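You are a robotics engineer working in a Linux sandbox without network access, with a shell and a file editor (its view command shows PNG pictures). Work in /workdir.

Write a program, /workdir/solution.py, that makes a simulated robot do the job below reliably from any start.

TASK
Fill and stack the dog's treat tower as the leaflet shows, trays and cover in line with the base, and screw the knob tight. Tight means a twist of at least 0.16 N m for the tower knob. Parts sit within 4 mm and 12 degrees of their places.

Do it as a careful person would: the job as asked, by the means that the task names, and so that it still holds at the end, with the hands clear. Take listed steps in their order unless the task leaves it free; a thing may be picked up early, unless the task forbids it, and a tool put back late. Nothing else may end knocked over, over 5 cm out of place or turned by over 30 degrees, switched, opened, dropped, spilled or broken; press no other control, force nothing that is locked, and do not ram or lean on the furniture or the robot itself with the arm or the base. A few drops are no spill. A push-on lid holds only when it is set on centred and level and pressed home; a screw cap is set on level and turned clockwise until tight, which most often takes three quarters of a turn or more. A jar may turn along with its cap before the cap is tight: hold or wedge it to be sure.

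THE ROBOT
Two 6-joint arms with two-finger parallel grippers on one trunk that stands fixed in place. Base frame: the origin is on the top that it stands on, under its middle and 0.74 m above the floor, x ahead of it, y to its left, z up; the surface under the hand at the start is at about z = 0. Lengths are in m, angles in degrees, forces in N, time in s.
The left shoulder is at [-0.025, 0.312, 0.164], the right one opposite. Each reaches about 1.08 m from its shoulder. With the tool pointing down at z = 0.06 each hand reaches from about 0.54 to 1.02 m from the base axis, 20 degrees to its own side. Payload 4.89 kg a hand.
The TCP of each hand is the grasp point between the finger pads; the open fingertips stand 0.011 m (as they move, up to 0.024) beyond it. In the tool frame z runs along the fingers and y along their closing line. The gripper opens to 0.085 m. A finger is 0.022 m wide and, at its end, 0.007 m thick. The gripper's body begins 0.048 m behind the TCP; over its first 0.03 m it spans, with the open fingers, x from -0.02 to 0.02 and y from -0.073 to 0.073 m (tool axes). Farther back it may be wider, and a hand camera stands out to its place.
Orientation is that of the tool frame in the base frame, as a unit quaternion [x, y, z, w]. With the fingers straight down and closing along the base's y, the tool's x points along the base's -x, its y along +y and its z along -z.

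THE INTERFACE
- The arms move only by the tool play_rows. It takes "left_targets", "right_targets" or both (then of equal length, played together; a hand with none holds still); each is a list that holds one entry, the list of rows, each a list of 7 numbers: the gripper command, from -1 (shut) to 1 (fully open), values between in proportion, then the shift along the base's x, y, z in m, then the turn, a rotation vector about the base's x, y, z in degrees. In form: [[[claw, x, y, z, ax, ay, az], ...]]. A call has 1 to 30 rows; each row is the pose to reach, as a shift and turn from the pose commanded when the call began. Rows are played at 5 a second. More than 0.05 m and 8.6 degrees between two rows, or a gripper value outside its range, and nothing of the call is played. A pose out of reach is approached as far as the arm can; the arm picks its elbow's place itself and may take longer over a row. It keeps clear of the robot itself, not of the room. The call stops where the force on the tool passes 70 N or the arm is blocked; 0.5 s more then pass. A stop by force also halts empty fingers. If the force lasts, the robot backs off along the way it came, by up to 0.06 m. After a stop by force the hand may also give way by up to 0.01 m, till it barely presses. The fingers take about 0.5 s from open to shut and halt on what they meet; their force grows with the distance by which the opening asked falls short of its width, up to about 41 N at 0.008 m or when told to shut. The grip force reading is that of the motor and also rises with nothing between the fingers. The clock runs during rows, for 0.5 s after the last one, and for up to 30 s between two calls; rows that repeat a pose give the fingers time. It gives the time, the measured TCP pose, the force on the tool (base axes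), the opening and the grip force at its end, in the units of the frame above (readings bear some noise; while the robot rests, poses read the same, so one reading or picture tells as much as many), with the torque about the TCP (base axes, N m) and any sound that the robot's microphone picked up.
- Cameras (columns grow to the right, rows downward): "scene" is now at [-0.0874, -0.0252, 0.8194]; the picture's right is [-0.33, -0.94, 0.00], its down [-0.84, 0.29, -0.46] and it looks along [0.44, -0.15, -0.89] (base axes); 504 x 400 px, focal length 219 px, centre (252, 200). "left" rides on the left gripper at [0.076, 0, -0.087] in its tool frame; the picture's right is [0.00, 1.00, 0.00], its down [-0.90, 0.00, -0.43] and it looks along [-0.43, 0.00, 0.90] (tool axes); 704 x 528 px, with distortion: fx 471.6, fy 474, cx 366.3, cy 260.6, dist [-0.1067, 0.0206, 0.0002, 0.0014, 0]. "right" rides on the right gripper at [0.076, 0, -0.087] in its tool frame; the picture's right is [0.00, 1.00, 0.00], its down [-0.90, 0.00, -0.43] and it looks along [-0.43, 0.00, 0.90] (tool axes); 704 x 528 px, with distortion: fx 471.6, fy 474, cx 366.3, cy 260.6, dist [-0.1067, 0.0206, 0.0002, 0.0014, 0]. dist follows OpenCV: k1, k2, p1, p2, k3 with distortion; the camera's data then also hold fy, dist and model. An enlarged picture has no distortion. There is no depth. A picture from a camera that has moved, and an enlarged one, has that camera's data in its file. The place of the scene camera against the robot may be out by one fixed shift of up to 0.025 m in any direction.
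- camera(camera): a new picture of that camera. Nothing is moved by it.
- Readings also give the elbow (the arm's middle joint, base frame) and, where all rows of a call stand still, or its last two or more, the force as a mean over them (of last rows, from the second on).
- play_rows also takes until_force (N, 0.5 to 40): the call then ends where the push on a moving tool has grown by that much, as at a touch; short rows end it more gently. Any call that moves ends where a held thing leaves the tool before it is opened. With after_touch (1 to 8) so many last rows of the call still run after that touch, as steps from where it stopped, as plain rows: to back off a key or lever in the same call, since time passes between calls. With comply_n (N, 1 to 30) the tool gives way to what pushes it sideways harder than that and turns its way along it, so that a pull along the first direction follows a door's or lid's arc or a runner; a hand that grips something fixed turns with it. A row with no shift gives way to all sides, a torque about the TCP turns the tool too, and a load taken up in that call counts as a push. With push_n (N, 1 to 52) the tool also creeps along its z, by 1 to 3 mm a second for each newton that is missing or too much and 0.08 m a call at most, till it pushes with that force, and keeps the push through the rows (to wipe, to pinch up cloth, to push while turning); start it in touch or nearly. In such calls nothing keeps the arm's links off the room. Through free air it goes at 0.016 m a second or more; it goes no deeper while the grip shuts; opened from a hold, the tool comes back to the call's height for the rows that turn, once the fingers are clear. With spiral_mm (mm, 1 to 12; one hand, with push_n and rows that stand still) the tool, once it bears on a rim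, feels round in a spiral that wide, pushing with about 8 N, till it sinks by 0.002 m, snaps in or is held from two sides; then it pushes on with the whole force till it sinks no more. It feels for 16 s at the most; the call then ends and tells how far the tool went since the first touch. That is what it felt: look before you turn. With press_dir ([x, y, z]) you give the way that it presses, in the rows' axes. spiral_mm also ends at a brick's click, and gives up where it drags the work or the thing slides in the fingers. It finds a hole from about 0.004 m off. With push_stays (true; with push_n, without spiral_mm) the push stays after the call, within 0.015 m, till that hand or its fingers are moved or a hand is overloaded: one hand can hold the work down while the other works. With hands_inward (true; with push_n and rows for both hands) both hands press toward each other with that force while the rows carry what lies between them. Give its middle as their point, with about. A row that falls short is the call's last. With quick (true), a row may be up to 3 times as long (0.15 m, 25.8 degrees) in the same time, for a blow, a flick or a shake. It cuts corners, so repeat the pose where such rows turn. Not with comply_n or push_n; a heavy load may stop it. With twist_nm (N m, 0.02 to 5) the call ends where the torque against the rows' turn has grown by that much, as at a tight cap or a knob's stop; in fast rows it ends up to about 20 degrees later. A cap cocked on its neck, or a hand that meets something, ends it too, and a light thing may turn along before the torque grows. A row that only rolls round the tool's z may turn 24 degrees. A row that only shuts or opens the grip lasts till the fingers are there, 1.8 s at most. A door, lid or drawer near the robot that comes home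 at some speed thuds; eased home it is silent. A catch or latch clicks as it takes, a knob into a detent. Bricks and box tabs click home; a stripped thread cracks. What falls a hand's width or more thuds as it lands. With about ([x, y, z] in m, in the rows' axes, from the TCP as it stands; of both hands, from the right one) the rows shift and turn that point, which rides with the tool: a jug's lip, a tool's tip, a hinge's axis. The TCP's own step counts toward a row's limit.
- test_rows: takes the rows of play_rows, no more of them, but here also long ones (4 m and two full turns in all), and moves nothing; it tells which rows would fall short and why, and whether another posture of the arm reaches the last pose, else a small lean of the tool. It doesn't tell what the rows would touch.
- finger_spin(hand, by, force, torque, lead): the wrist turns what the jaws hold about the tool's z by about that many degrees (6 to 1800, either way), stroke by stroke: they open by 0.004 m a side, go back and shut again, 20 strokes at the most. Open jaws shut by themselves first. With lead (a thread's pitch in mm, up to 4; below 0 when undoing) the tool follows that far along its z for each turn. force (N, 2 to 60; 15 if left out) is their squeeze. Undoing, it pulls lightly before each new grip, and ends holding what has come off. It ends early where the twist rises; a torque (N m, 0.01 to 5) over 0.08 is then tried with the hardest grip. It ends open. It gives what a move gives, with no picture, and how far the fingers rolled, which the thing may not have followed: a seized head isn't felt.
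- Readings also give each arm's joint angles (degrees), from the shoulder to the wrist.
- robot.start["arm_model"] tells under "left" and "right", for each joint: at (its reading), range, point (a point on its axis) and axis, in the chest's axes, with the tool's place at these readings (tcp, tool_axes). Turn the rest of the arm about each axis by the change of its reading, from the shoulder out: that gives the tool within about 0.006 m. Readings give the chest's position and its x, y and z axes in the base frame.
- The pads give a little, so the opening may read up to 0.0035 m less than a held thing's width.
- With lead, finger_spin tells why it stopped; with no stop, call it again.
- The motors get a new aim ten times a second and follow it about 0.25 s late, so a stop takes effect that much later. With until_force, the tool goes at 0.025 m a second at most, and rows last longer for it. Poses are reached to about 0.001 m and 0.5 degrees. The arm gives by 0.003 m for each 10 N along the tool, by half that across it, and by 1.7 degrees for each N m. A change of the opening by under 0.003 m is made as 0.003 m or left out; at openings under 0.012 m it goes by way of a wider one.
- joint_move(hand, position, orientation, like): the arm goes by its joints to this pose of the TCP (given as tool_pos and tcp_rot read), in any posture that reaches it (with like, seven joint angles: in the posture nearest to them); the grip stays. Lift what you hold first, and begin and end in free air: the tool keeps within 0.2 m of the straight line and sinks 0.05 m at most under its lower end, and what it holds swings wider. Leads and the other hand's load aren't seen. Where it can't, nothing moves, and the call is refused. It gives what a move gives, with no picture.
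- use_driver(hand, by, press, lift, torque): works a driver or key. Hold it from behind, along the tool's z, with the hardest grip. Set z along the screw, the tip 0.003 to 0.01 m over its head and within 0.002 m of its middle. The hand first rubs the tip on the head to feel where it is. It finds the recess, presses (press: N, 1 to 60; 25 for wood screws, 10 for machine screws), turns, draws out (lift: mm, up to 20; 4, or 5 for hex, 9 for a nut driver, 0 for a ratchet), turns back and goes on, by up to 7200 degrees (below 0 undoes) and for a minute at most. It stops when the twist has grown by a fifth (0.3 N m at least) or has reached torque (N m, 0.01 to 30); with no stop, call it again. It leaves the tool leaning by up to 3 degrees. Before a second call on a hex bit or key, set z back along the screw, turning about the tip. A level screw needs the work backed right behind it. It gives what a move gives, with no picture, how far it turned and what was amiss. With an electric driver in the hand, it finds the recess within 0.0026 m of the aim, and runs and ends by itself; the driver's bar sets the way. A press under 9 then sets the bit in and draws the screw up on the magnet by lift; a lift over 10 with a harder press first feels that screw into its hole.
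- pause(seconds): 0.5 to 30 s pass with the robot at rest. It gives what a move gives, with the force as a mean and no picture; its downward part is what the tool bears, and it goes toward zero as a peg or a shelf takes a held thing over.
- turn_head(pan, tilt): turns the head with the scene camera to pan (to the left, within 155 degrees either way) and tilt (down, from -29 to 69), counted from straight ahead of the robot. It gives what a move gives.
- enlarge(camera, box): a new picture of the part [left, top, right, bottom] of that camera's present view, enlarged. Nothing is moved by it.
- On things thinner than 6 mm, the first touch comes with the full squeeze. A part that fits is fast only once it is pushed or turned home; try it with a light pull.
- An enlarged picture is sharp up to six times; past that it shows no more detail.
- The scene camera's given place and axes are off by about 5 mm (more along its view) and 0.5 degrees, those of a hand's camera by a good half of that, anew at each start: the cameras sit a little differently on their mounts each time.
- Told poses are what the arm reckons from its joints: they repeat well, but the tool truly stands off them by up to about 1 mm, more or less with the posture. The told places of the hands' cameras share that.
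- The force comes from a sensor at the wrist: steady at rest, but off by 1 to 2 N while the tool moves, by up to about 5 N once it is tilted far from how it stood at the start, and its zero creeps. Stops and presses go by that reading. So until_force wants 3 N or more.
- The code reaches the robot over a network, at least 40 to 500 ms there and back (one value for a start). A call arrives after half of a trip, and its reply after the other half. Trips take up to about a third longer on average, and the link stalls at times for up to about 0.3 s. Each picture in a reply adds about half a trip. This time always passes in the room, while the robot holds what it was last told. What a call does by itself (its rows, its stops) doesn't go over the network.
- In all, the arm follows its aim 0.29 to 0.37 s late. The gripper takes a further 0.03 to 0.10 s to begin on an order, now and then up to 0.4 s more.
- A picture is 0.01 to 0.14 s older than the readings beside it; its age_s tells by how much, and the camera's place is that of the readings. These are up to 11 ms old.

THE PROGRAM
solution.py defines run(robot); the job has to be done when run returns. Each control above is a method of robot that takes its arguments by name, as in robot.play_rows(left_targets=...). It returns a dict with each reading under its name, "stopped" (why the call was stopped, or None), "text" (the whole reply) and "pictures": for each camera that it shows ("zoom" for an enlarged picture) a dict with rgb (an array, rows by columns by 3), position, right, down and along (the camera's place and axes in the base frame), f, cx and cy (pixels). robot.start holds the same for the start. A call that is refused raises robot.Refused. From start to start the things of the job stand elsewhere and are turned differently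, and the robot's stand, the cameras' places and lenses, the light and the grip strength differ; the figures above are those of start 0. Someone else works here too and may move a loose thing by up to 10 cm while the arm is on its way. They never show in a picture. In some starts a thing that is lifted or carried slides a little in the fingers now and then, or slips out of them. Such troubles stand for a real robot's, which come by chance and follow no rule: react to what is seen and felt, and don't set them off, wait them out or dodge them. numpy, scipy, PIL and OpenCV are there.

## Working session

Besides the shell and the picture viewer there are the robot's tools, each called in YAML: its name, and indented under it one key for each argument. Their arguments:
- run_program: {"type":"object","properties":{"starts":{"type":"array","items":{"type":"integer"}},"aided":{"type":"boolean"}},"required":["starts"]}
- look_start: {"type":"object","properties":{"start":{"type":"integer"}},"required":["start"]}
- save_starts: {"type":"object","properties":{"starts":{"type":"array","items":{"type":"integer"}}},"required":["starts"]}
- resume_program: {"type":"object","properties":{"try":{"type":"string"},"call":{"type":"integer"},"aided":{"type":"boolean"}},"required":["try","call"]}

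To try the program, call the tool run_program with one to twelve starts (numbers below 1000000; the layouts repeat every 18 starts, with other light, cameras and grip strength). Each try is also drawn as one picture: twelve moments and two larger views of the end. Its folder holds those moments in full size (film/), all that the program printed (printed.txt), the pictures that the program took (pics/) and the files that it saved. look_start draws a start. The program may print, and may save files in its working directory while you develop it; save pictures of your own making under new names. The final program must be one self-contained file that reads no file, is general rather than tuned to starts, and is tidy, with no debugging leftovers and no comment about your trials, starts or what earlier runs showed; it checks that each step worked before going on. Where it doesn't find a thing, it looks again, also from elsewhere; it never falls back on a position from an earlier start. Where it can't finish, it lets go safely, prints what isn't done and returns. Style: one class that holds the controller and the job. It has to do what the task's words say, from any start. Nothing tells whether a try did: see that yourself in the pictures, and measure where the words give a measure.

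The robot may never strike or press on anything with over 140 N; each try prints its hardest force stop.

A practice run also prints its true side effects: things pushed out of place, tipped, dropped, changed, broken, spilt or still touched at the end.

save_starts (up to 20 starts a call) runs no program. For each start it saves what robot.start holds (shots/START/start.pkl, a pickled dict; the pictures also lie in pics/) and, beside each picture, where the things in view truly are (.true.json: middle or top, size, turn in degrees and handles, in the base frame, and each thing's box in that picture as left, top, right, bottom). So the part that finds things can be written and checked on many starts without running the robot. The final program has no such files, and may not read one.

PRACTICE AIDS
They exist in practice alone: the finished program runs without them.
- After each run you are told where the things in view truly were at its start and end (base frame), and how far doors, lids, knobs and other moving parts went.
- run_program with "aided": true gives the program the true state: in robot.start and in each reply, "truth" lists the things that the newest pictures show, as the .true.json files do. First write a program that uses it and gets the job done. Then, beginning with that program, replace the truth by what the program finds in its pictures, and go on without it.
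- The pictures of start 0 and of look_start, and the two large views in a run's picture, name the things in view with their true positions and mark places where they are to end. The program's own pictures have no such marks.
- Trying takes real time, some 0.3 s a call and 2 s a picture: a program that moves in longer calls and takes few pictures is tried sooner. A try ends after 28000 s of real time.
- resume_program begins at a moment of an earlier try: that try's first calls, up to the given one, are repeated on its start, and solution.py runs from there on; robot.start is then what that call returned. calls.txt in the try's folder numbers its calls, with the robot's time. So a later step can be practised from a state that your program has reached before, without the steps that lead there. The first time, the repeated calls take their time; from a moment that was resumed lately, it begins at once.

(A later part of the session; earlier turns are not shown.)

run_program:
  starts: [11]
  aided: true

```text
start 11: the program crashed; ended at 2 s after 2 calls; force stops 0; side effects: none; picture: runs/003_start11/film.png
truly, at the start (base frame, m): tower base middle [0.185, 0.103, 0.077], turned -180.0 degrees; blue swing tray middle [0.382, -0.204, 0.012], turned -85.0 degrees; beige bone treat middle [0.65, -0.225, 0.008], turned -117.0 degrees; beige bone treat middle [0.441, 0.249, 0.008], turned 70.0 degrees; yellow swing tray middle [0.19, 0.298, 0.012], turned -166.0 degrees; red bone treat middle [0.472, -0.198, 0.008], turned -166.0 degrees; red bone treat middle [0.411, -0.383, 0.008], turned 19.0 degrees; purple swing tray middle [0.268, -0.254, 0.012], turned -89.0 degrees; green bone treat middle [0.115, -0.26, 0.008], turned 159.0 degrees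; green bone treat middle [0.491, -0.063, 0.008], turned 83.0 degrees; teal swing tray middle [0.356, 0.333, 0.012], turned -87.0 degrees; brown bone treat middle [0.663, -0.311, 0.008], turned 120.0 degrees; brown bone treat middle [0.236, -0.051, 0.008], turned -131.0 degrees; orange tower cover middle [0.511, 0.42, 0.006], turned -155.0 degrees; thick washer middle [0.3, -0.007, 0.005], turned 168.0 degrees; tower knob middle [0.419, -0.049, 0.014], turned -139.0 degrees
truly, at the end (base frame, m): tower base middle [0.185, 0.103, 0.077], turned -180.0 degrees; blue swing tray middle [0.382, -0.204, 0.012], turned -85.0 degrees; beige bone treat middle [0.65, -0.225, 0.008], turned -117.0 degrees; beige bone treat middle [0.441, 0.249, 0.008], turned 70.0 degrees; yellow swing tray middle [0.19, 0.298, 0.012], turned -166.0 degrees; red bone treat middle [0.472, -0.198, 0.008], turned -166.0 degrees; red bone treat middle [0.411, -0.383, 0.008], turned 19.0 degrees; purple swing tray middle [0.268, -0.254, 0.012], turned -89.0 degrees; green bone treat middle [0.115, -0.26, 0.008], turned 159.0 degrees; green bone treat middle [0.491, -0.063, 0.008], turned 83.0 degrees; teal swing tray middle [0.356, 0.333, 0.012], turned -87.0 degrees; brown bone treat middle [0.663, -0.311, 0.008], turned 120.0 degrees; brown bone treat middle [0.236, -0.051, 0.008], turned -131.0 degrees; orange tower cover middle [0.511, 0.42, 0.006], turned -155.0 degrees; thick washer middle [0.3, -0.007, 0.005], turned 168.0 degrees; tower knob middle [0.419, -0.049, 0.014], turned -139.0 degrees
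one treat', 'centre': [0.65, -0.225, 0.008], 'size': [0.046, 0.024, 0.016], 'yaw': -117.0, 'tilt': 0, 'foot_top_z': [0.0, 0.016]}, {'name': 'beige bone treat', 'centre': [0.441, 0.249, 0.008], 'size': [0.046, 0.024, 0.016], 'yaw': 70.0, 'tilt': 0, 'foot_top_z': [0.0, 0.016]}, {'name': 'yellow swing tray', 'centre': [0.19, 0.298, 0.012], 'size': [0.204, 0.058, 0.023], 'yaw': -166.0, 'tilt': 0, 'foot_top_z': [0.0, 0.023]}, {'name': 'red bone treat', 'centre': [0.472, -0.198, 0.008], 'size': [0.046, 0.024, 0.016], 'yaw': -166.0, 'tilt': 0, 'foot_top_z': [0.0, 0.016]}, {'name': 'red bone treat', 'centre': [0.411, -0.383, 0.008], 'size': [0.046, 0.024, 0.016], 'yaw': 19.0, 'tilt': 0, 'foot_top_z': [0.0, 0.016]}, {'name': 'purple swing tray', 'centre': [0.268, -0.254, 0.012], 'size': [0.204, 0.058, 0.023], 'yaw': -89.0, 'tilt': 0, 'foot_top_z': [0.0, 0.023]}, {'name': 'green bone treat', 'centre': [0.115, -0.26, 0.008], 'size': [0.046, 0.024, 0.016], 'yaw': 159.0, 'tilt': 0, 'foot_top_z': [0.0, 0.016]}, {'name': 'green bone treat', 'centre': [0.491, -0.063, 0.008], 'size': [0.046, 0.024, 0.016], 'yaw': 83.0, 'tilt': 0, 'foot_top_z': [0.0, 0.016]}, {'name': 'teal swing tray', 'centre': [0.356, 0.333, 0.012], 'size': [0.204, 0.058, 0.023], 'yaw': -87.0, 'tilt': 0, 'foot_top_z': [0.0, 0.023]}, {'name': 'brown bone treat', 'centre': [0.663, -0.311, 0.008], 'size': [0.046, 0.024, 0.016], 'yaw': 120.0, 'tilt': 0, 'foot_top_z': [0.0, 0.016]}, {'name': 'brown bone treat', 'centre': [0.236, -0.051, 0.008], 'size': [0.046, 0.024, 0.016], 'yaw': -131.0, 'tilt': 0, 'foot_top_z': [0.0, 0.016]}, {'name': 'orange tower cover', 'centre': [0.511, 0.42, 0.006], 'size': [0.204, 0.058, 0.012], 'yaw': -155.0, 'tilt': 0, 'foot_top_z': [0.0, 0.012]}, {'name': 'thick washer', 'centre': [0.3, -0.007,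 0.005], 'size': [0.038, 0.038, 0.01], 'yaw': 168.0, 'tilt': 0, 'foot_top_z': [0.0, 0.01]}, {'name': 'tower knob', 'centre': [0.419, -0.049, 0.014], 'size': [0.042, 0.042, 0.028], 'yaw': -139.0, 'tilt': 0, 'foot_top_z': [0.0, 0.028]}]
Traceback (most recent call last):
  File "solution.py", line 16, in run
    r=robot.enlarge(camera='scene',box=b)
                                       ^
UnboundLocalError: cannot access local variable 'b' where it is not associated with a value
```

run_program:
  starts: [11]

```text
start 11: the program ran to its end; ended at 3 s after 7 calls; force stops 0; side effects: none; picture: runs/004_start11/film.png
truly, at the start (base frame, m): tower base middle [0.185, 0.103, 0.077], turned -180.0 degrees; blue swing tray middle [0.382, -0.204, 0.012], turned -85.0 degrees; beige bone treat middle [0.65, -0.225, 0.008], turned -117.0 degrees; beige bone treat middle [0.441, 0.249, 0.008], turned 70.0 degrees; yellow swing tray middle [0.19, 0.298, 0.012], turned -166.0 degrees; red bone treat middle [0.472, -0.198, 0.008], turned -166.0 degrees; red bone treat middle [0.411, -0.383, 0.008], turned 19.0 degrees; purple swing tray middle [0.268, -0.254, 0.012], turned -89.0 degrees; green bone treat middle [0.115, -0.26, 0.008], turned 159.0 degrees; green bone treat middle [0.491, -0.063, 0.008], turned 83.0 degrees; teal swing tray middle [0.356, 0.333, 0.012], turned -87.0 degrees; brown bone treat middle [0.663, -0.311, 0.008], turned 120.0 degrees; brown bone treat middle [0.236, -0.051, 0.008], turned -131.0 degrees; orange tower cover middle [0.511, 0.42, 0.006], turned -155.0 degrees; thick washer middle [0.3, -0.007, 0.005], turned 168.0 degrees; tower knob middle [0.419, -0.049, 0.014], turned -139.0 degrees
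truly, at the end (base frame, m): tower base middle [0.185, 0.103, 0.077], turned -180.0 degrees; blue swing tray middle [0.382, -0.204, 0.012], turned -85.0 degrees; beige bone treat middle [0.65, -0.225, 0.008], turned -117.0 degrees; beige bone treat middle [0.441, 0.249, 0.008], turned 70.0 degrees; yellow swing tray middle [0.19, 0.298, 0.012], turned -166.0 degrees; red bone treat middle [0.472, -0.198, 0.008], turned -166.0 degrees; red bone treat middle [0.411, -0.383, 0.008], turned 19.0 degrees; purple swing tray middle [0.268, -0.254, 0.012], turned -89.0 degrees; green bone treat middle [0.115, -0.26, 0.008], turned 159.0 degrees; green bone treat middle [0.491, -0.063, 0.008], turned 83.0 degrees; teal swing tray middle [0.356, 0.333, 0.012], turned -87.0 degrees; brown bone treat middle [0.663, -0.311, 0.008], turned 120.0 degrees; brown bone treat middle [0.236, -0.051, 0.008], turned -131.0 degrees; orange tower cover middle [0.511, 0.42, 0.006], turned -155.0 degrees; thick washer middle [0.3, -0.007, 0.005], turned 168.0 degrees; tower knob middle [0.419, -0.049, 0.014], turned -139.0 degrees
2, 0.001]
right_contact_force: [0.2, 0.2, 0.4]
right_ft_torque: [-0.03, 0.03, 0.0]
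right_width: 0.0851
right_gripper_force: 0.0
right_joint angles: [-8.4, 8.0, 0.0, 95.4, 103.5, 90.1, -8.4]
right_elbow: [0.12, -0.4221, 0.5849]
left joints allow a turn about the tool's z of: [140.0, -200.0]
chest position: [-0.0002, 0.0001, 0.1639]
chest axes: [[1.0, 0.0001, 0.0], [-0.0001, 1.0, 0.0], [0.0, 0.0, 1.0]]
head pan, tilt: [2.2, 63.5]
dict_keys(['stopped', 'text', 'time_s', 'left_tool_pos', 'left_tcp_rot', 'left_contact_force', 'left_ft_torque', 'left_width', 'left_gripper_force', 'left_joint angles', 'left_elbow', 'right_tool_pos', 'right_tcp_rot', 'right_contact_force', 'right_ft_torque', 'right_width', 'right_gripper_force', 'right_joint angles', 'right_elbow', "left joints allow a turn about the tool's z of", 'chest position', 'chest axes', 'head pan, tilt', 'pictures']) dict_keys([])
3.71 times; it has an f, cx and cy of its own
{'position': array([-0.0849,  0.0029,  0.818 ]), 'right': array([ 0.0382, -0.9993,  0.    ]), 'down': array([-0.8946, -0.0342, -0.4456]), 'along': array([ 0.4453,  0.017 , -0.8952]), 'f': 943.9, 'cx': 303.9, 'cy': 574.3, 'age_s': 0.05, 'rgb': (400, 504, 3)}
{'position': array([-0.0849,  0.0029,  0.818 ]), 'right': array([ 0.0382, -0.9993,  0.    ]), 'down': array([-0.8946, -0.0342, -0.4456]), 'along': array([ 0.4453,  0.017 , -0.8952]), 'f': 1734.7, 'cx': 578.9, 'cy': 1054.8, 'age_s': 0.027, 'rgb': (400, 504, 3)}
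{'position': array([-0.0849,  0.0028,  0.818 ]), 'right': array([ 0.0382, -0.9993,  0.    ]), 'down': array([-0.8946, -0.0342, -0.4456]), 'along': array([ 0.4453,  0.017 , -0.8952]), 'f': 1734.7, 'cx': 115.8, 'cy': 1054.8, 'age_s': 0.027, 'rgb': (400, 504, 3)}
{'position': array([-0.0849,  0.0028,  0.818 ]), 'right': array([ 0.0381, -0.9993,  0.    ]), 'down': array([-0.8946, -0.0341, -0.4456]), 'along': array([ 0.4453,  0.017 , -0.8952]), 'f': 1734.7, 'cx': 578.9, 'cy': 721.0, 'age_s': 0.037, 'rgb': (400, 504, 3)}
{'position': array([-0.0849,  0.0028,  0.818 ]), 'right': array([ 0.0381, -0.9993,  0.    ]), 'down': array([-0.8946, -0.0341, -0.4456]), 'along': array([ 0.4453,  0.017 , -0.8952]), 'f': 1734.7, 'cx': 115.8, 'cy': 721.0, 'age_s': 0.038, 'rgb': (400, 504, 3)}
{'position': array([-0.0849,  0.0028,  0.818 ]), 'right': array([ 0.0381, -0.9993,  0.    ]), 'down': array([-0.8946, -0.0341, -0.4456]), 'along': array([ 0.4453,  0.017 , -0.8952]), 'f': 1198.6, 'cx': 355.5, 'cy': 47.1, 'age_s': 0.048, 'rgb': (400, 504, 3)}
```

```bash
cd /workdir; ls runs/004_start11 runs/004_start11/pics; cat runs/004_start11/calls.txt; python3 -c "
from PIL import Image
import glob
f=sorted(glob.glob('runs/004_start11/pics/*zoom*.png'))
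M=Image.new('RGB',(504*3,400*2))
pos=[(2,0),(0,0),(1,0),(0,1),(1,1),(2,1)]
for p,n in zip(pos,f): M.paste(Image.open(n),(504*p[0],400*p[1]))
M.save('pics/a.png')"
```

```text
runs/004_start11:
calls.txt
film
film.png
pics
printed.txt
solution.py

runs/004_start11/pics:
000_left.json
000_left.png
000_right.json
000_right.png
000_scene.json
000_scene.png
002_zoom.json
002_zoom.png
003_zoom.json
003_zoom.png
004_zoom.json
004_zoom.png
005_zoom.json
005_zoom.png
006_zoom.json
006_zoom.png
007_zoom.json
007_zoom.png
1 2.4 s play_rows
2 2.4 s enlarge
3 2.5 s enlarge
4 2.6 s enlarge
5 2.8 s enlarge
6 2.9 s enlarge
7 3.0 s enlarge
```

View /workdir/pics/a.png

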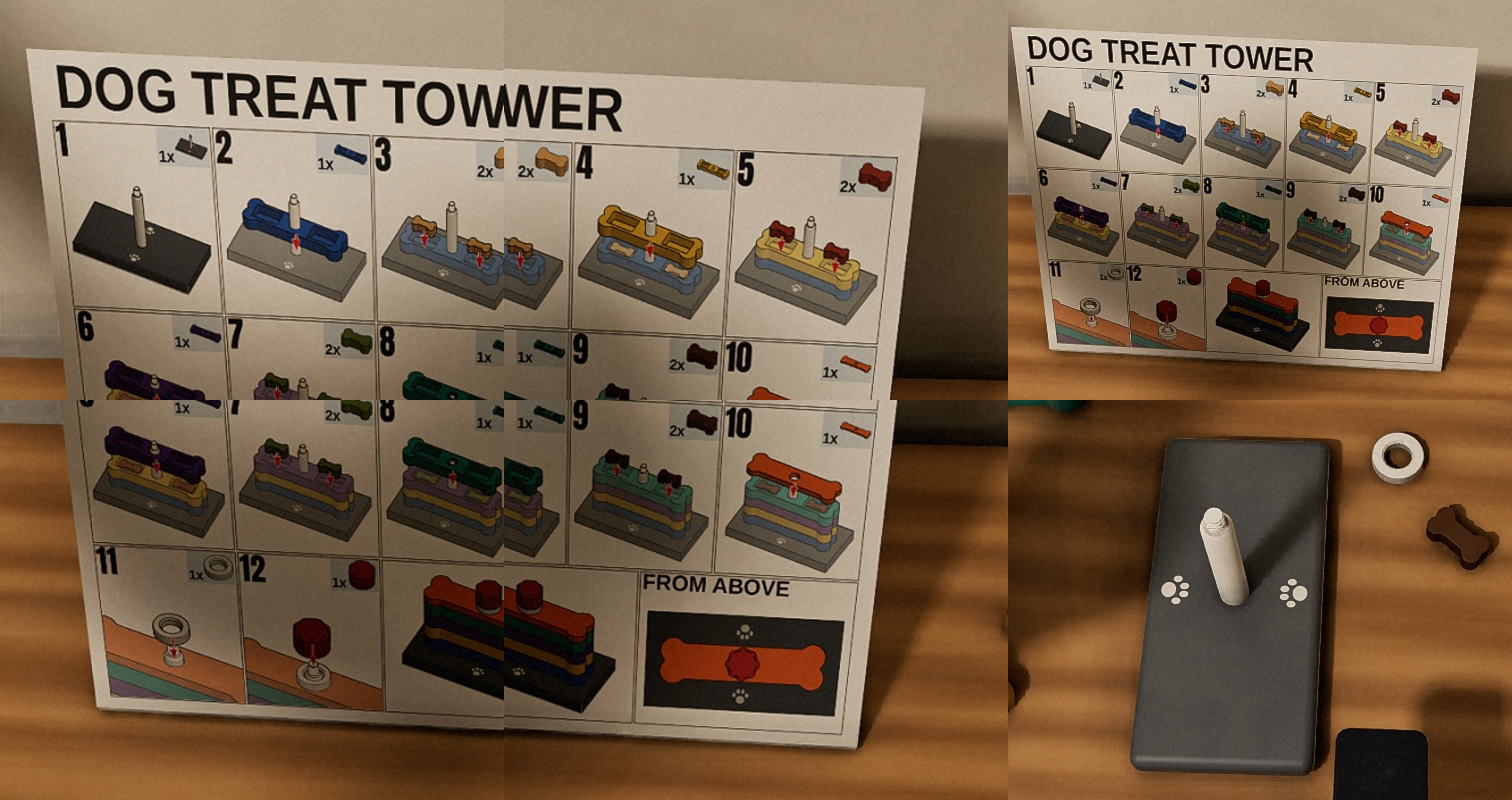

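```bash
cd /workdir; cat > truth.py <<'E'
import json,pickle
def truth(s):
    T={}
    for c in ['scene','left','right']:
        for t in json.load(open(f'/workdir/shots/{s}/pics/000_{c}.true.json'))['things']:
            T[(t['name'],tuple(t['centre']))]=t
    return list(T.values())
E
python3 - <<'E'
from truth import truth
import numpy as np, cv2
S=900
img=np.full((int(1.0*S),int(1.5*S),3),255,np.uint8)
def P(x,y): return (int((0.7-y)*S),int((0.85-x)*S))
col={'tower base':(60,60,60),'blue':(255,0,0),'yellow':(0,200,220),'purple':(160,0,160),'teal':(160,160,0),'orange':(0,120,255),'leaflet':(150,150,150),'thick':(0,0,0),'tower knob':(0,0,255),'beige':(120,180,220),'red':(50,50,200),'green':(0,160,0),'brown':(20,50,100)}
for s in range(18):
    T=truth(s)
    print(s,len(T),[ (t['centre'][:2],t['yaw']) for t in T if t['name'] in('tower base','leaflet')], set(tuple(t['size']) for t in T if t['name']=='tower base'))
    for t in T:
        c=[v for k,v in col.items() if t['name'].startswith(k)][0]
        a=np.radians(t['yaw']);u=np.array([np.cos(a),np.sin(a)]);v=np.array([-u[1],u[0]]);m=np.array(t['centre'][:2])
        pts=[P(*(m+u*i*t['size'][0]/2+v*j*t['size'][1]/2)) for i,j in[(1,1),(1,-1),(-1,-1),(-1,1)]]
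        cv2.polylines(img,[np.array(pts)],True,c,1,cv2.LINE_AA)
for y in(.42,-.42):
    for r in (.075,.25,.3): cv2.circle(img,P(.06,y),int(r*S),(0,0,0),1)
cv2.circle(img,P(0,0),10,(0,0,0),-1)
cv2.imwrite('pics/a.png',img)
E
cat > solution.py <<'E'
import numpy as np, pickle
def run(robot):
    s=robot.start
    for hand,sg in (('left',1),('right',-1)):
        p=np.array(s[hand+'_tool_pos'])
        for tgt in ([0.3,0.1*sg,0.02],[0.2,0.2*sg,0.02],[0.2,0.3*sg,0.02],[0.1,0.2*sg,0.02],[0.1,0.1*sg,0.02],[0.03,0.23*sg,0.02],[0.12,0.0,0.02],[0.12,-0.2*sg,0.02],[0.2,-0.3*sg,0.02]):
            d=np.array(tgt)-p
            r=robot.test_rows(**{hand+'_targets':[[[1,d[0],d[1],0,0,0,0],[1,*d,0,0,0]]]})
            print(hand,tgt,r['text'][:600],list(r.keys()) if tgt[0]==0.3 else '')
E
```

```text
0 16 [([0.237, -0.122], 38.0), ([0.683, -0.11], -91.0)] {(0.24, 0.12, 0.153)}
1 16 [([0.261, -0.03], -85.0), ([0.609, 0.0], -90.0)] {(0.24, 0.12, 0.153)}
2 16 [([0.322, -0.061], -92.0)] {(0.24, 0.12, 0.153)}
3 15 [([0.184, -0.122], 171.0), ([0.647, -0.027], -88.0)] {(0.24, 0.12, 0.153)}
4 16 [([0.34, 0.05], -98.0)] {(0.24, 0.12, 0.153)}
5 16 [([0.258, 0.083], -91.0)] {(0.24, 0.12, 0.153)}
6 16 [([0.209, 0.004], 11.0)] {(0.24, 0.12, 0.153)}
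7 16 [([0.333, 0.122], -92.0)] {(0.24, 0.12, 0.153)}
8 15 [([0.312, -0.121], -85.0), ([0.659, -0.151], -94.0)] {(0.24, 0.12, 0.153)}
9 16 [([0.296, 0.036], -82.0), ([0.637, 0.138], -100.0)] {(0.24, 0.12, 0.153)}
10 16 [([0.219, -0.095], -166.0), ([0.673, -0.175], -92.0)] {(0.24, 0.12, 0.153)}
11 16 [([0.185, 0.103], -180.0)] {(0.24, 0.12, 0.153)}
12 16 [([0.246, 0.156], -128.0)] {(0.24, 0.12, 0.153)}
13 16 [([0.316, -0.051], -97.0)] {(0.24, 0.12, 0.153)}
14 16 [([0.267, -0.051], -1.0), ([0.678, -0.113], -86.0)] {(0.24, 0.12, 0.153)}
15 16 [([0.199, 0.011], 177.0)] {(0.24, 0.12, 0.153)}
16 16 [([0.209, 0.036], -70.0)] {(0.24, 0.12, 0.153)}
17 16 [([0.282, 0.071], -125.0)] {(0.24, 0.12, 0.153)}
```

View /workdir/pics/a.png

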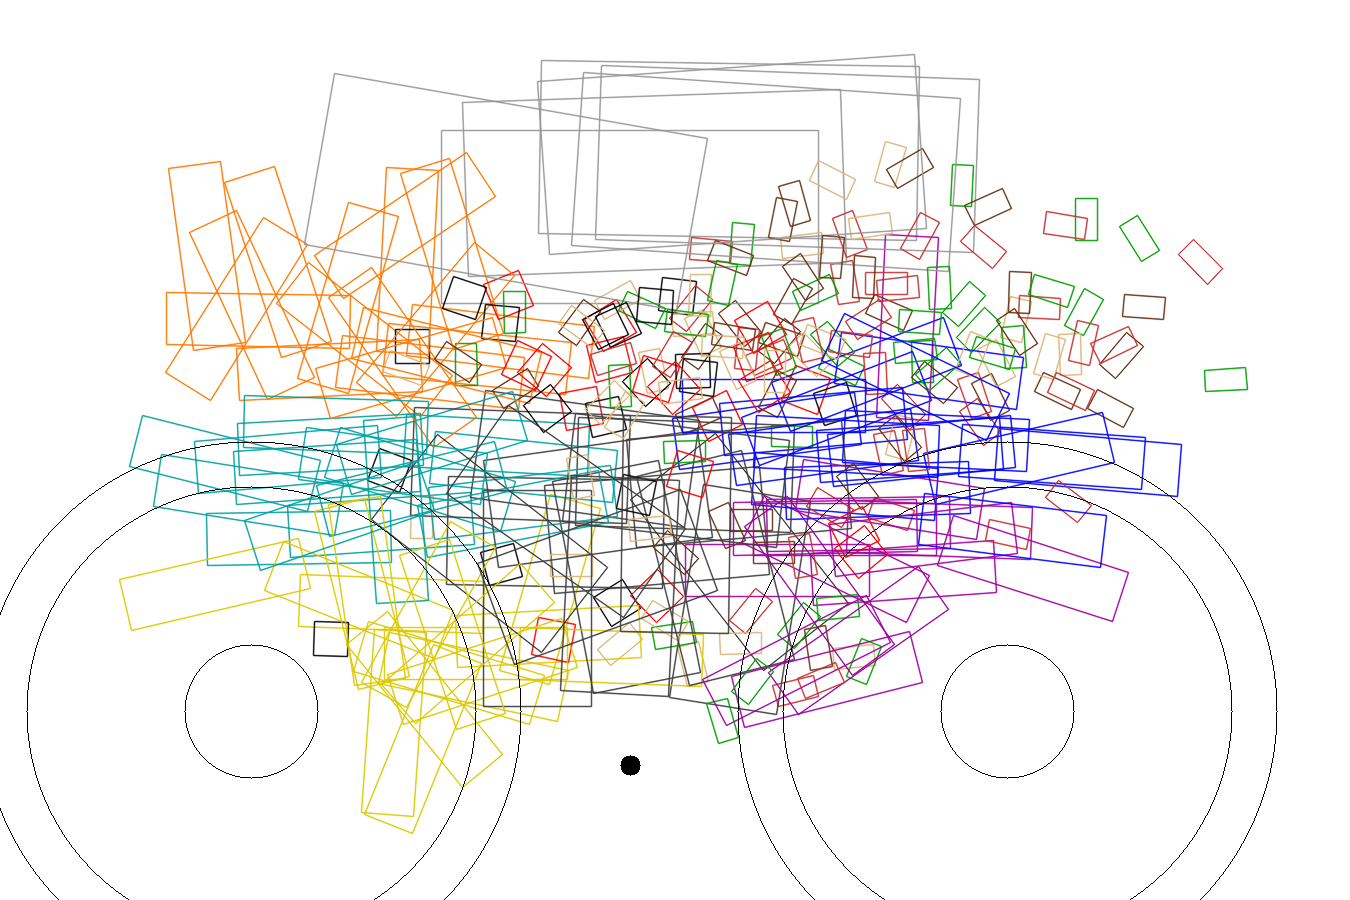

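run_program:
  starts: [11]

```text
start 11: the program ran to its end; ended at 1 s after 18 calls; force stops 0; side effects: none; picture: runs/005_start11/film.png
truly, at the start (base frame, m): tower base middle [0.185, 0.103, 0.077], turned -180.0 degrees; blue swing tray middle [0.382, -0.204, 0.012], turned -85.0 degrees; beige bone treat middle [0.65, -0.225, 0.008], turned -117.0 degrees; beige bone treat middle [0.441, 0.249, 0.008], turned 70.0 degrees; yellow swing tray middle [0.19, 0.298, 0.012], turned -166.0 degrees; red bone treat middle [0.472, -0.198, 0.008], turned -166.0 degrees; red bone treat middle [0.411, -0.383, 0.008], turned 19.0 degrees; purple swing tray middle [0.268, -0.254, 0.012], turned -89.0 degrees; green bone treat middle [0.115, -0.26, 0.008], turned 159.0 degrees; green bone treat middle [0.491, -0.063, 0.008], turned 83.0 degrees; teal swing tray middle [0.356, 0.333, 0.012], turned -87.0 degrees; brown bone treat middle [0.663, -0.311, 0.008], turned 120.0 degrees; brown bone treat middle [0.236, -0.051, 0.008], turned -131.0 degrees; orange tower cover middle [0.511, 0.42, 0.006], turned -155.0 degrees; thick washer middle [0.3, -0.007, 0.005], turned 168.0 degrees; tower knob middle [0.419, -0.049, 0.014], turned -139.0 degrees
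truly, at the end (base frame, m): tower base middle [0.185, 0.103, 0.077], turned -180.0 degrees; blue swing tray middle [0.382, -0.204, 0.012], turned -85.0 degrees; beige bone treat middle [0.65, -0.225, 0.008], turned -117.0 degrees; beige bone treat middle [0.441, 0.249, 0.008], turned 70.0 degrees; yellow swing tray middle [0.19, 0.298, 0.012], turned -166.0 degrees; red bone treat middle [0.472, -0.198, 0.008], turned -166.0 degrees; red bone treat middle [0.411, -0.383, 0.008], turned 19.0 degrees; purple swing tray middle [0.268, -0.254, 0.012], turned -89.0 degrees; green bone treat middle [0.115, -0.26, 0.008], turned 159.0 degrees; green bone treat middle [0.491, -0.063, 0.008], turned 83.0 degrees; teal swing tray middle [0.356, 0.333, 0.012], turned -87.0 degrees; brown bone treat middle [0.663, -0.311, 0.008], turned 120.0 degrees; brown bone treat middle [0.236, -0.051, 0.008], turned -131.0 degrees; orange tower cover middle [0.511, 0.42, 0.006], turned -155.0 degrees; thick washer middle [0.3, -0.007, 0.005], turned 168.0 degrees; tower knob middle [0.419, -0.049, 0.014], turned -139.0 degrees
the robot's body; short by 0.035 m and 0.0 degrees; no clear posture reaches the last pose from here; it does with the tool turned by [0.0, 15.0, 0.0] degrees about the base axes) 
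left [0.1, 0.1, 0.02] every row is in reach 
left [0.03, 0.23, 0.02] left hand would fall short: row 2 (row 2: the arm would meet the robot's body; short by 0.146 m and 0.0 degrees; another posture of the arm reaches the last pose) 
left [0.12, 0.0, 0.02] every row is in reach 
left [0.12, -0.2, 0.02] left hand would fall short: row 1, 2 (row 1: the arm would meet the other arm; short by 0.076 m and 0.0 degrees; no clear posture reaches the last pose from here; it does with the tool turned by [-21.0, 21.0, 0.0] degrees about the base axes) 
left [0.2, -0.3, 0.02] left hand would fall short: row 1, 2 (row 1: the arm would meet the other arm; short by 0.093 m and 0.0 degrees; no clear posture reaches the last pose from here; it does with the tool turned by [0.0, 30.0, 0.0] degrees about the base axes) 
right [0.3, -0.1, 0.02] every row is in reach ['stopped', 'text', 'every row is in reach', 'pictures']
right [0.2, -0.2, 0.02] every row is in reach 
right [0.2, -0.3, 0.02] right hand would fall short: row 2 (row 2: the arm would meet the robot's body; short by 0.135 m and 0.0 degrees; no clear posture reaches the last pose from here; it does with the tool turned by [-30.0, 0.0, 0.0] degrees about the base axes) 
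right [0.1, -0.2, 0.02] right hand would fall short: row 2 (row 2: the arm would meet the robot's body; short by 0.035 m and 0.0 degrees; no clear posture reaches the last pose from here; it does with the tool turned by [-15.0, 0.0, 0.0] degrees about the base axes) 
right [0.1, -0.1, 0.02] every row is in reach 
right [0.03, -0.23, 0.02] right hand would fall short: row 2 (row 2: the arm would meet the robot's body; short by 0.144 m and 0.0 degrees; another posture of the arm reaches the last pose) 
right [0.12, 0.0, 0.02] every row is in reach 
right [0.12, 0.2, 0.02] right hand would fall short: row 1, 2 (row 1: the arm would meet the other arm; short by 0.069 m and 0.0 degrees; no clear posture reaches the last pose from here; it does with the tool turned by [11.0, 11.0, 0.0] degrees about the base axes) 
right [0.2, 0.3, 0.02] right hand would fall short: row 1, 2 (row 1: the arm would meet the other arm; short by 0.044 m and 0.0 degrees; no clear posture reaches the last pose from here; it does with the tool turned by [-11.0, 11.0, 0.0] degrees about the base axes)
```

```bash
cd /workdir; ls runs/005_start11/film; head -c 1500 runs/005_start11/printed.txt; python3 -c "
from PIL import Image
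import glob
print(Image.open('runs/005_start11/film.png').size)
for f in sorted(glob.glob('runs/005_start11/film/*'))[-3:]: print(f,Image.open(f).size)"
```

```text
00_0s.png
01_0s.png
02_0s.png
03_0s.png
04_0s.png
05_0s.png
06_1s.png
07_1s.png
08_1s.png
09_1s.png
10_1s.png
11_1s.png
left [0.3, 0.1, 0.02] every row is in reach ['stopped', 'text', 'every row is in reach', 'pictures']
left [0.2, 0.2, 0.02] every row is in reach 
left [0.2, 0.3, 0.02] left hand would fall short: row 2 (row 2: the arm would meet the robot's body; short by 0.135 m and 0.0 degrees; no clear posture reaches the last pose from here; it does with the tool turned by [0.0, 30.0, 0.0] degrees about the base axes) 
left [0.1, 0.2, 0.02] left hand would fall short: row 2 (row 2: the arm would meet the robot's body; short by 0.035 m and 0.0 degrees; no clear posture reaches the last pose from here; it does with the tool turned by [0.0, 15.0, 0.0] degrees about the base axes) 
left [0.1, 0.1, 0.02] every row is in reach 
left [0.03, 0.23, 0.02] left hand would fall short: row 2 (row 2: the arm would meet the robot's body; short by 0.146 m and 0.0 degrees; another posture of the arm reaches the last pose) 
left [0.12, 0.0, 0.02] every row is in reach 
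left [0.12, -0.2, 0.02] left hand would fall short: row 1, 2 (row 1: the arm would meet the other arm; short by 0.076 m and 0.0 degrees; no clear posture reaches the last pose from here; it does with the tool turned by [-21.0, 21.0, 0.0] degrees about the base axes) 
left [0.2, -0.3, 0.02] left hand would fall short: row 1, 2 (row 1: the arm would meet the other arm; short by 0.093 m and 0.0 degrees; no clear posture reaches the last pose from here; it does with the tool turned by [0.0, 30.0, 0.0] degrees about the base axes) 
right [0.3, -0(1280, 1000)
runs/005_start11/film/09_1s.png (640, 400)
runs/005_start11/film/10_1s.png (640, 400)
runs/005_start11/film/11_1s.png (640, 400)
```

View /workdir/runs/005_start11/film.png

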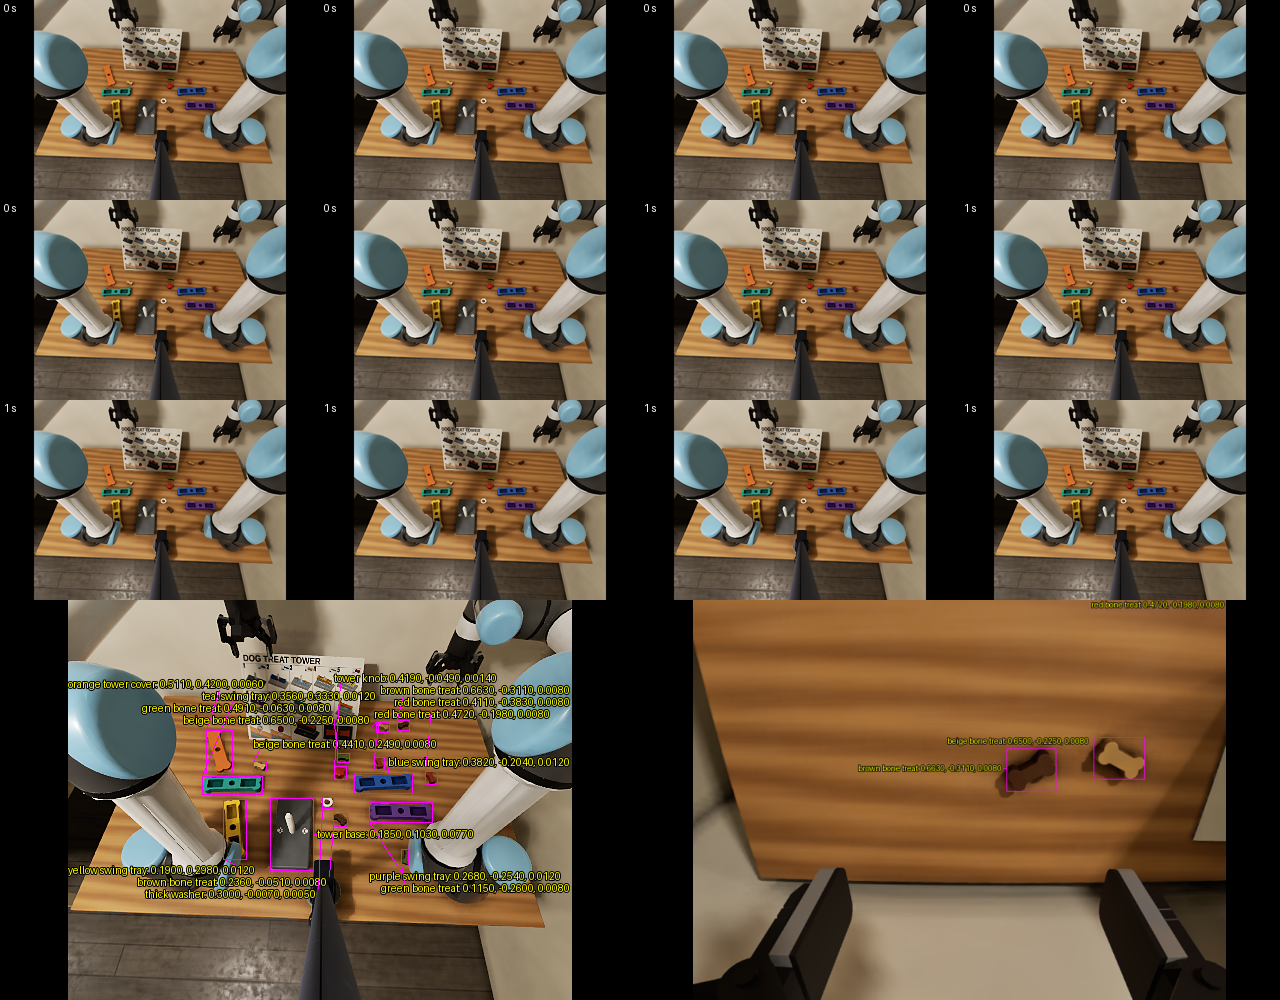

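```bash
cd /workdir
cat > devlib.py <<'E'
import numpy as np, pickle
from scipy.spatial.transform import Rotation as Rot
DOWN=np.diag([-1.,1,-1])
def rz(a): return Rot.from_euler('z',a,degrees=True).as_matrix()
def ry(a): return Rot.from_euler('y',a,degrees=True).as_matrix()
def rx(a): return Rot.from_euler('x',a,degrees=True).as_matrix()
CAM=np.array([0.076,0,-0.087]); ALONG=np.array([-0.4313,0,0.9023])
class Dev:
    def __init__(s,robot):
        s.r=robot; s.last=robot.start; s.g={'left':1,'right':1}; s.log=[]
    def pose(s,h): return np.array(s.last[h+'_tool_pos']),Rot.from_quat(s.last[h+'_tcp_rot']).as_matrix()
    def keep(s,r):
        if 'left_tool_pos' in r: s.last=r
        if r.get('stopped'): print('STOPPED',r['stopped'])
        return r
    def go(s,h,p,R=None,g=None,step=0.04,**kw):
        p0,R0=s.pose(h); R=R0 if R is None else R
        if g is not None: s.g[h]=g
        d=np.array(p)-p0; w=Rot.from_matrix(R@R0.T).as_rotvec(degrees=True)
        n=int(max(1,np.ceil(np.linalg.norm(d)/step),np.ceil(np.linalg.norm(w)/8)))
        done=0
        while done<n:
            k=min(30,n-done)
            rows=[[s.g[h],*(d*(i+1)/n),*(w*(i+1)/n)] for i in range(k)]
            r=s.keep(s.r.play_rows(**{h+'_targets':[np.array(rows).tolist()]},**kw)); done+=k
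        p1,R1=s.pose(h)
        e=np.linalg.norm(p1-p)
        if e>0.003 and not kw: print('short',h,np.round(p,3),np.round(p1,3),[l for l in r['text'].split('\n') if 'short' in l])
        return r
    def view(s,h,t,dist,yaw,tilt=0,**kw):
        R=rz(yaw)@ry(tilt)@DOWN
        p=np.array(t)-R@(CAM+ALONG*dist)
        return s.go(h,p,R,**kw)
    def pic(s,h,tag='',box=None):
        r=s.r.camera(camera=h) if box is None else s.r.enlarge(camera=h,box=box)
        P=r['pictures'][h if box is None else 'zoom']
        s.log.append(dict(tag=tag,hand=h,pic=P,truth=r.get('truth'),state={k:v for k,v in s.last.items() if k not in('pictures','text')}))
        return P
    def save(s,n='log.pkl'): pickle.dump(s.log,open(n,'wb'))
E
cat > solution.py <<'E'
import sys,os,time; sys.path.insert(0,'/workdir')
print(os.getcwd(),os.listdir('.'))
from devlib import *
def run(robot):
    d=Dev(robot); t0=time.time()
    def two(h,tag):
        d.pic(h,tag); d.pic(h,tag+'z',[366-176,260-132,366+176,260+132])
    d.view('left',[0.356,0.333,0.023],0.25,0,25.5); two('left','teal')
    d.view('left',[0.356,0.333,0.023],0.2,0,-15); d.pic('left','teal side')
    d.view('left',[0.441,0.249,0.016],0.17,0,25.5); two('left','beige')
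    d.view('left',[0.511,0.42,0.012],0.25,-65,25.5); d.pic('left','cover')
    d.go('left',[0.45,0.4,0.35],DOWN)
    d.view('right',[0.419,-0.049,0.028],0.17,0,25.5); two('right','knob')
    d.view('right',[0.419,-0.049,0.014],0.19,0,-15); two('right','knob side')
    d.view('right',[0.3,-0.007,0.01],0.2,0,10); two('right','washer')
    d.go('right',[0.35,-0.1,0.3],DOWN)
    d.view('right',[0.185,0.103,0.153],0.2,90,25.5); two('right','post top')
    d.view('right',[0.185,0.103,0.14],0.2,-90,-30); two('right','post side')
    print(time.time()-t0, d.last['time_s'])
    d.save()
E
```

```text
(no output)
```

run_program:
  starts: [11]
  aided: true

```text
start 11: the program ran to its end; ended at 29 s after 27 calls; force stops 0; side effects: none; picture: runs/006_start11/film.png
truly, at the start (base frame, m): tower base middle [0.185, 0.103, 0.077], turned -180.0 degrees; blue swing tray middle [0.382, -0.204, 0.012], turned -85.0 degrees; beige bone treat middle [0.65, -0.225, 0.008], turned -117.0 degrees; beige bone treat middle [0.441, 0.249, 0.008], turned 70.0 degrees; yellow swing tray middle [0.19, 0.298, 0.012], turned -166.0 degrees; red bone treat middle [0.472, -0.198, 0.008], turned -166.0 degrees; red bone treat middle [0.411, -0.383, 0.008], turned 19.0 degrees; purple swing tray middle [0.268, -0.254, 0.012], turned -89.0 degrees; green bone treat middle [0.115, -0.26, 0.008], turned 159.0 degrees; green bone treat middle [0.491, -0.063, 0.008], turned 83.0 degrees; teal swing tray middle [0.356, 0.333, 0.012], turned -87.0 degrees; brown bone treat middle [0.663, -0.311, 0.008], turned 120.0 degrees; brown bone treat middle [0.236, -0.051, 0.008], turned -131.0 degrees; orange tower cover middle [0.511, 0.42, 0.006], turned -155.0 degrees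; thick washer middle [0.3, -0.007, 0.005], turned 168.0 degrees; tower knob middle [0.419, -0.049, 0.014], turned -139.0 degrees
truly, at the end (base frame, m): tower base middle [0.185, 0.103, 0.077], turned -180.0 degrees; blue swing tray middle [0.382, -0.204, 0.012], turned -85.0 degrees; beige bone treat middle [0.65, -0.225, 0.008], turned -117.0 degrees; beige bone treat middle [0.441, 0.249, 0.008], turned 70.0 degrees; yellow swing tray middle [0.19, 0.298, 0.012], turned -166.0 degrees; red bone treat middle [0.472, -0.198, 0.008], turned -166.0 degrees; red bone treat middle [0.411, -0.383, 0.008], turned 19.0 degrees; purple swing tray middle [0.268, -0.254, 0.012], turned -89.0 degrees; green bone treat middle [0.115, -0.26, 0.008], turned 159.0 degrees; green bone treat middle [0.491, -0.063, 0.008], turned 83.0 degrees; teal swing tray middle [0.356, 0.333, 0.012], turned -87.0 degrees; brown bone treat middle [0.663, -0.311, 0.008], turned 120.0 degrees; brown bone treat middle [0.236, -0.051, 0.008], turned -131.0 degrees; orange tower cover middle [0.511, 0.42, 0.006], turned -155.0 degrees; thick washer middle [0.3, -0.007, 0.005], turned 168.0 degrees; tower knob middle [0.419, -0.049, 0.014], turned -139.0 degrees
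/workdir/runs/006_start11 ['.link', 'solution.py', 'printed.txt', 'pics']
short right [0.185 0.159 0.216] [0.185 0.15  0.225] ['right hand out of reach, approached as far as the arm can: row 15 (row 15: the arm would meet the other arm; short by 0.001 m and 4.0 degrees)']
13.890263557434082 28.5
```

```bash
cd /workdir; cat > mont.py <<'E'
import pickle,sys,numpy as np,cv2
def mont(imgs,out,cols=3,w=528,tags=None):
    h=int(w*528/704)
    rows=(len(imgs)+cols-1)//cols
    M=np.zeros((rows*h,cols*w,3),np.uint8)
    for i,im in enumerate(imgs):
        k=min(w/im.shape[1],h/im.shape[0])
        im=cv2.resize(im,(int(im.shape[1]*k),int(im.shape[0]*k)),interpolation=cv2.INTER_AREA if k<1 else cv2.INTER_CUBIC)
        if tags: cv2.putText(im,str(tags[i]),(4,14),0,0.5,(0,255,0),1,cv2.LINE_AA)
        M[(i//cols)*h:(i//cols)*h+im.shape[0],(i%cols)*w:(i%cols)*w+im.shape[1]]=im
    cv2.imwrite(out,M[...,::-1])
if __name__=='__main__':
    L=pickle.load(open(sys.argv[1],'rb'))
    idx=[int(a) for a in sys.argv[2:]] or range(len(L))
    mont([L[i]['pic']['rgb'] for i in idx],'/workdir/pics/a.png',tags=[f"{i} {L[i]['tag']}" for i in idx])
E
python3 mont.py runs/006_start11/log.pkl 0 2 4 5 7 9 11 13 15
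```

```text
(no output)
```

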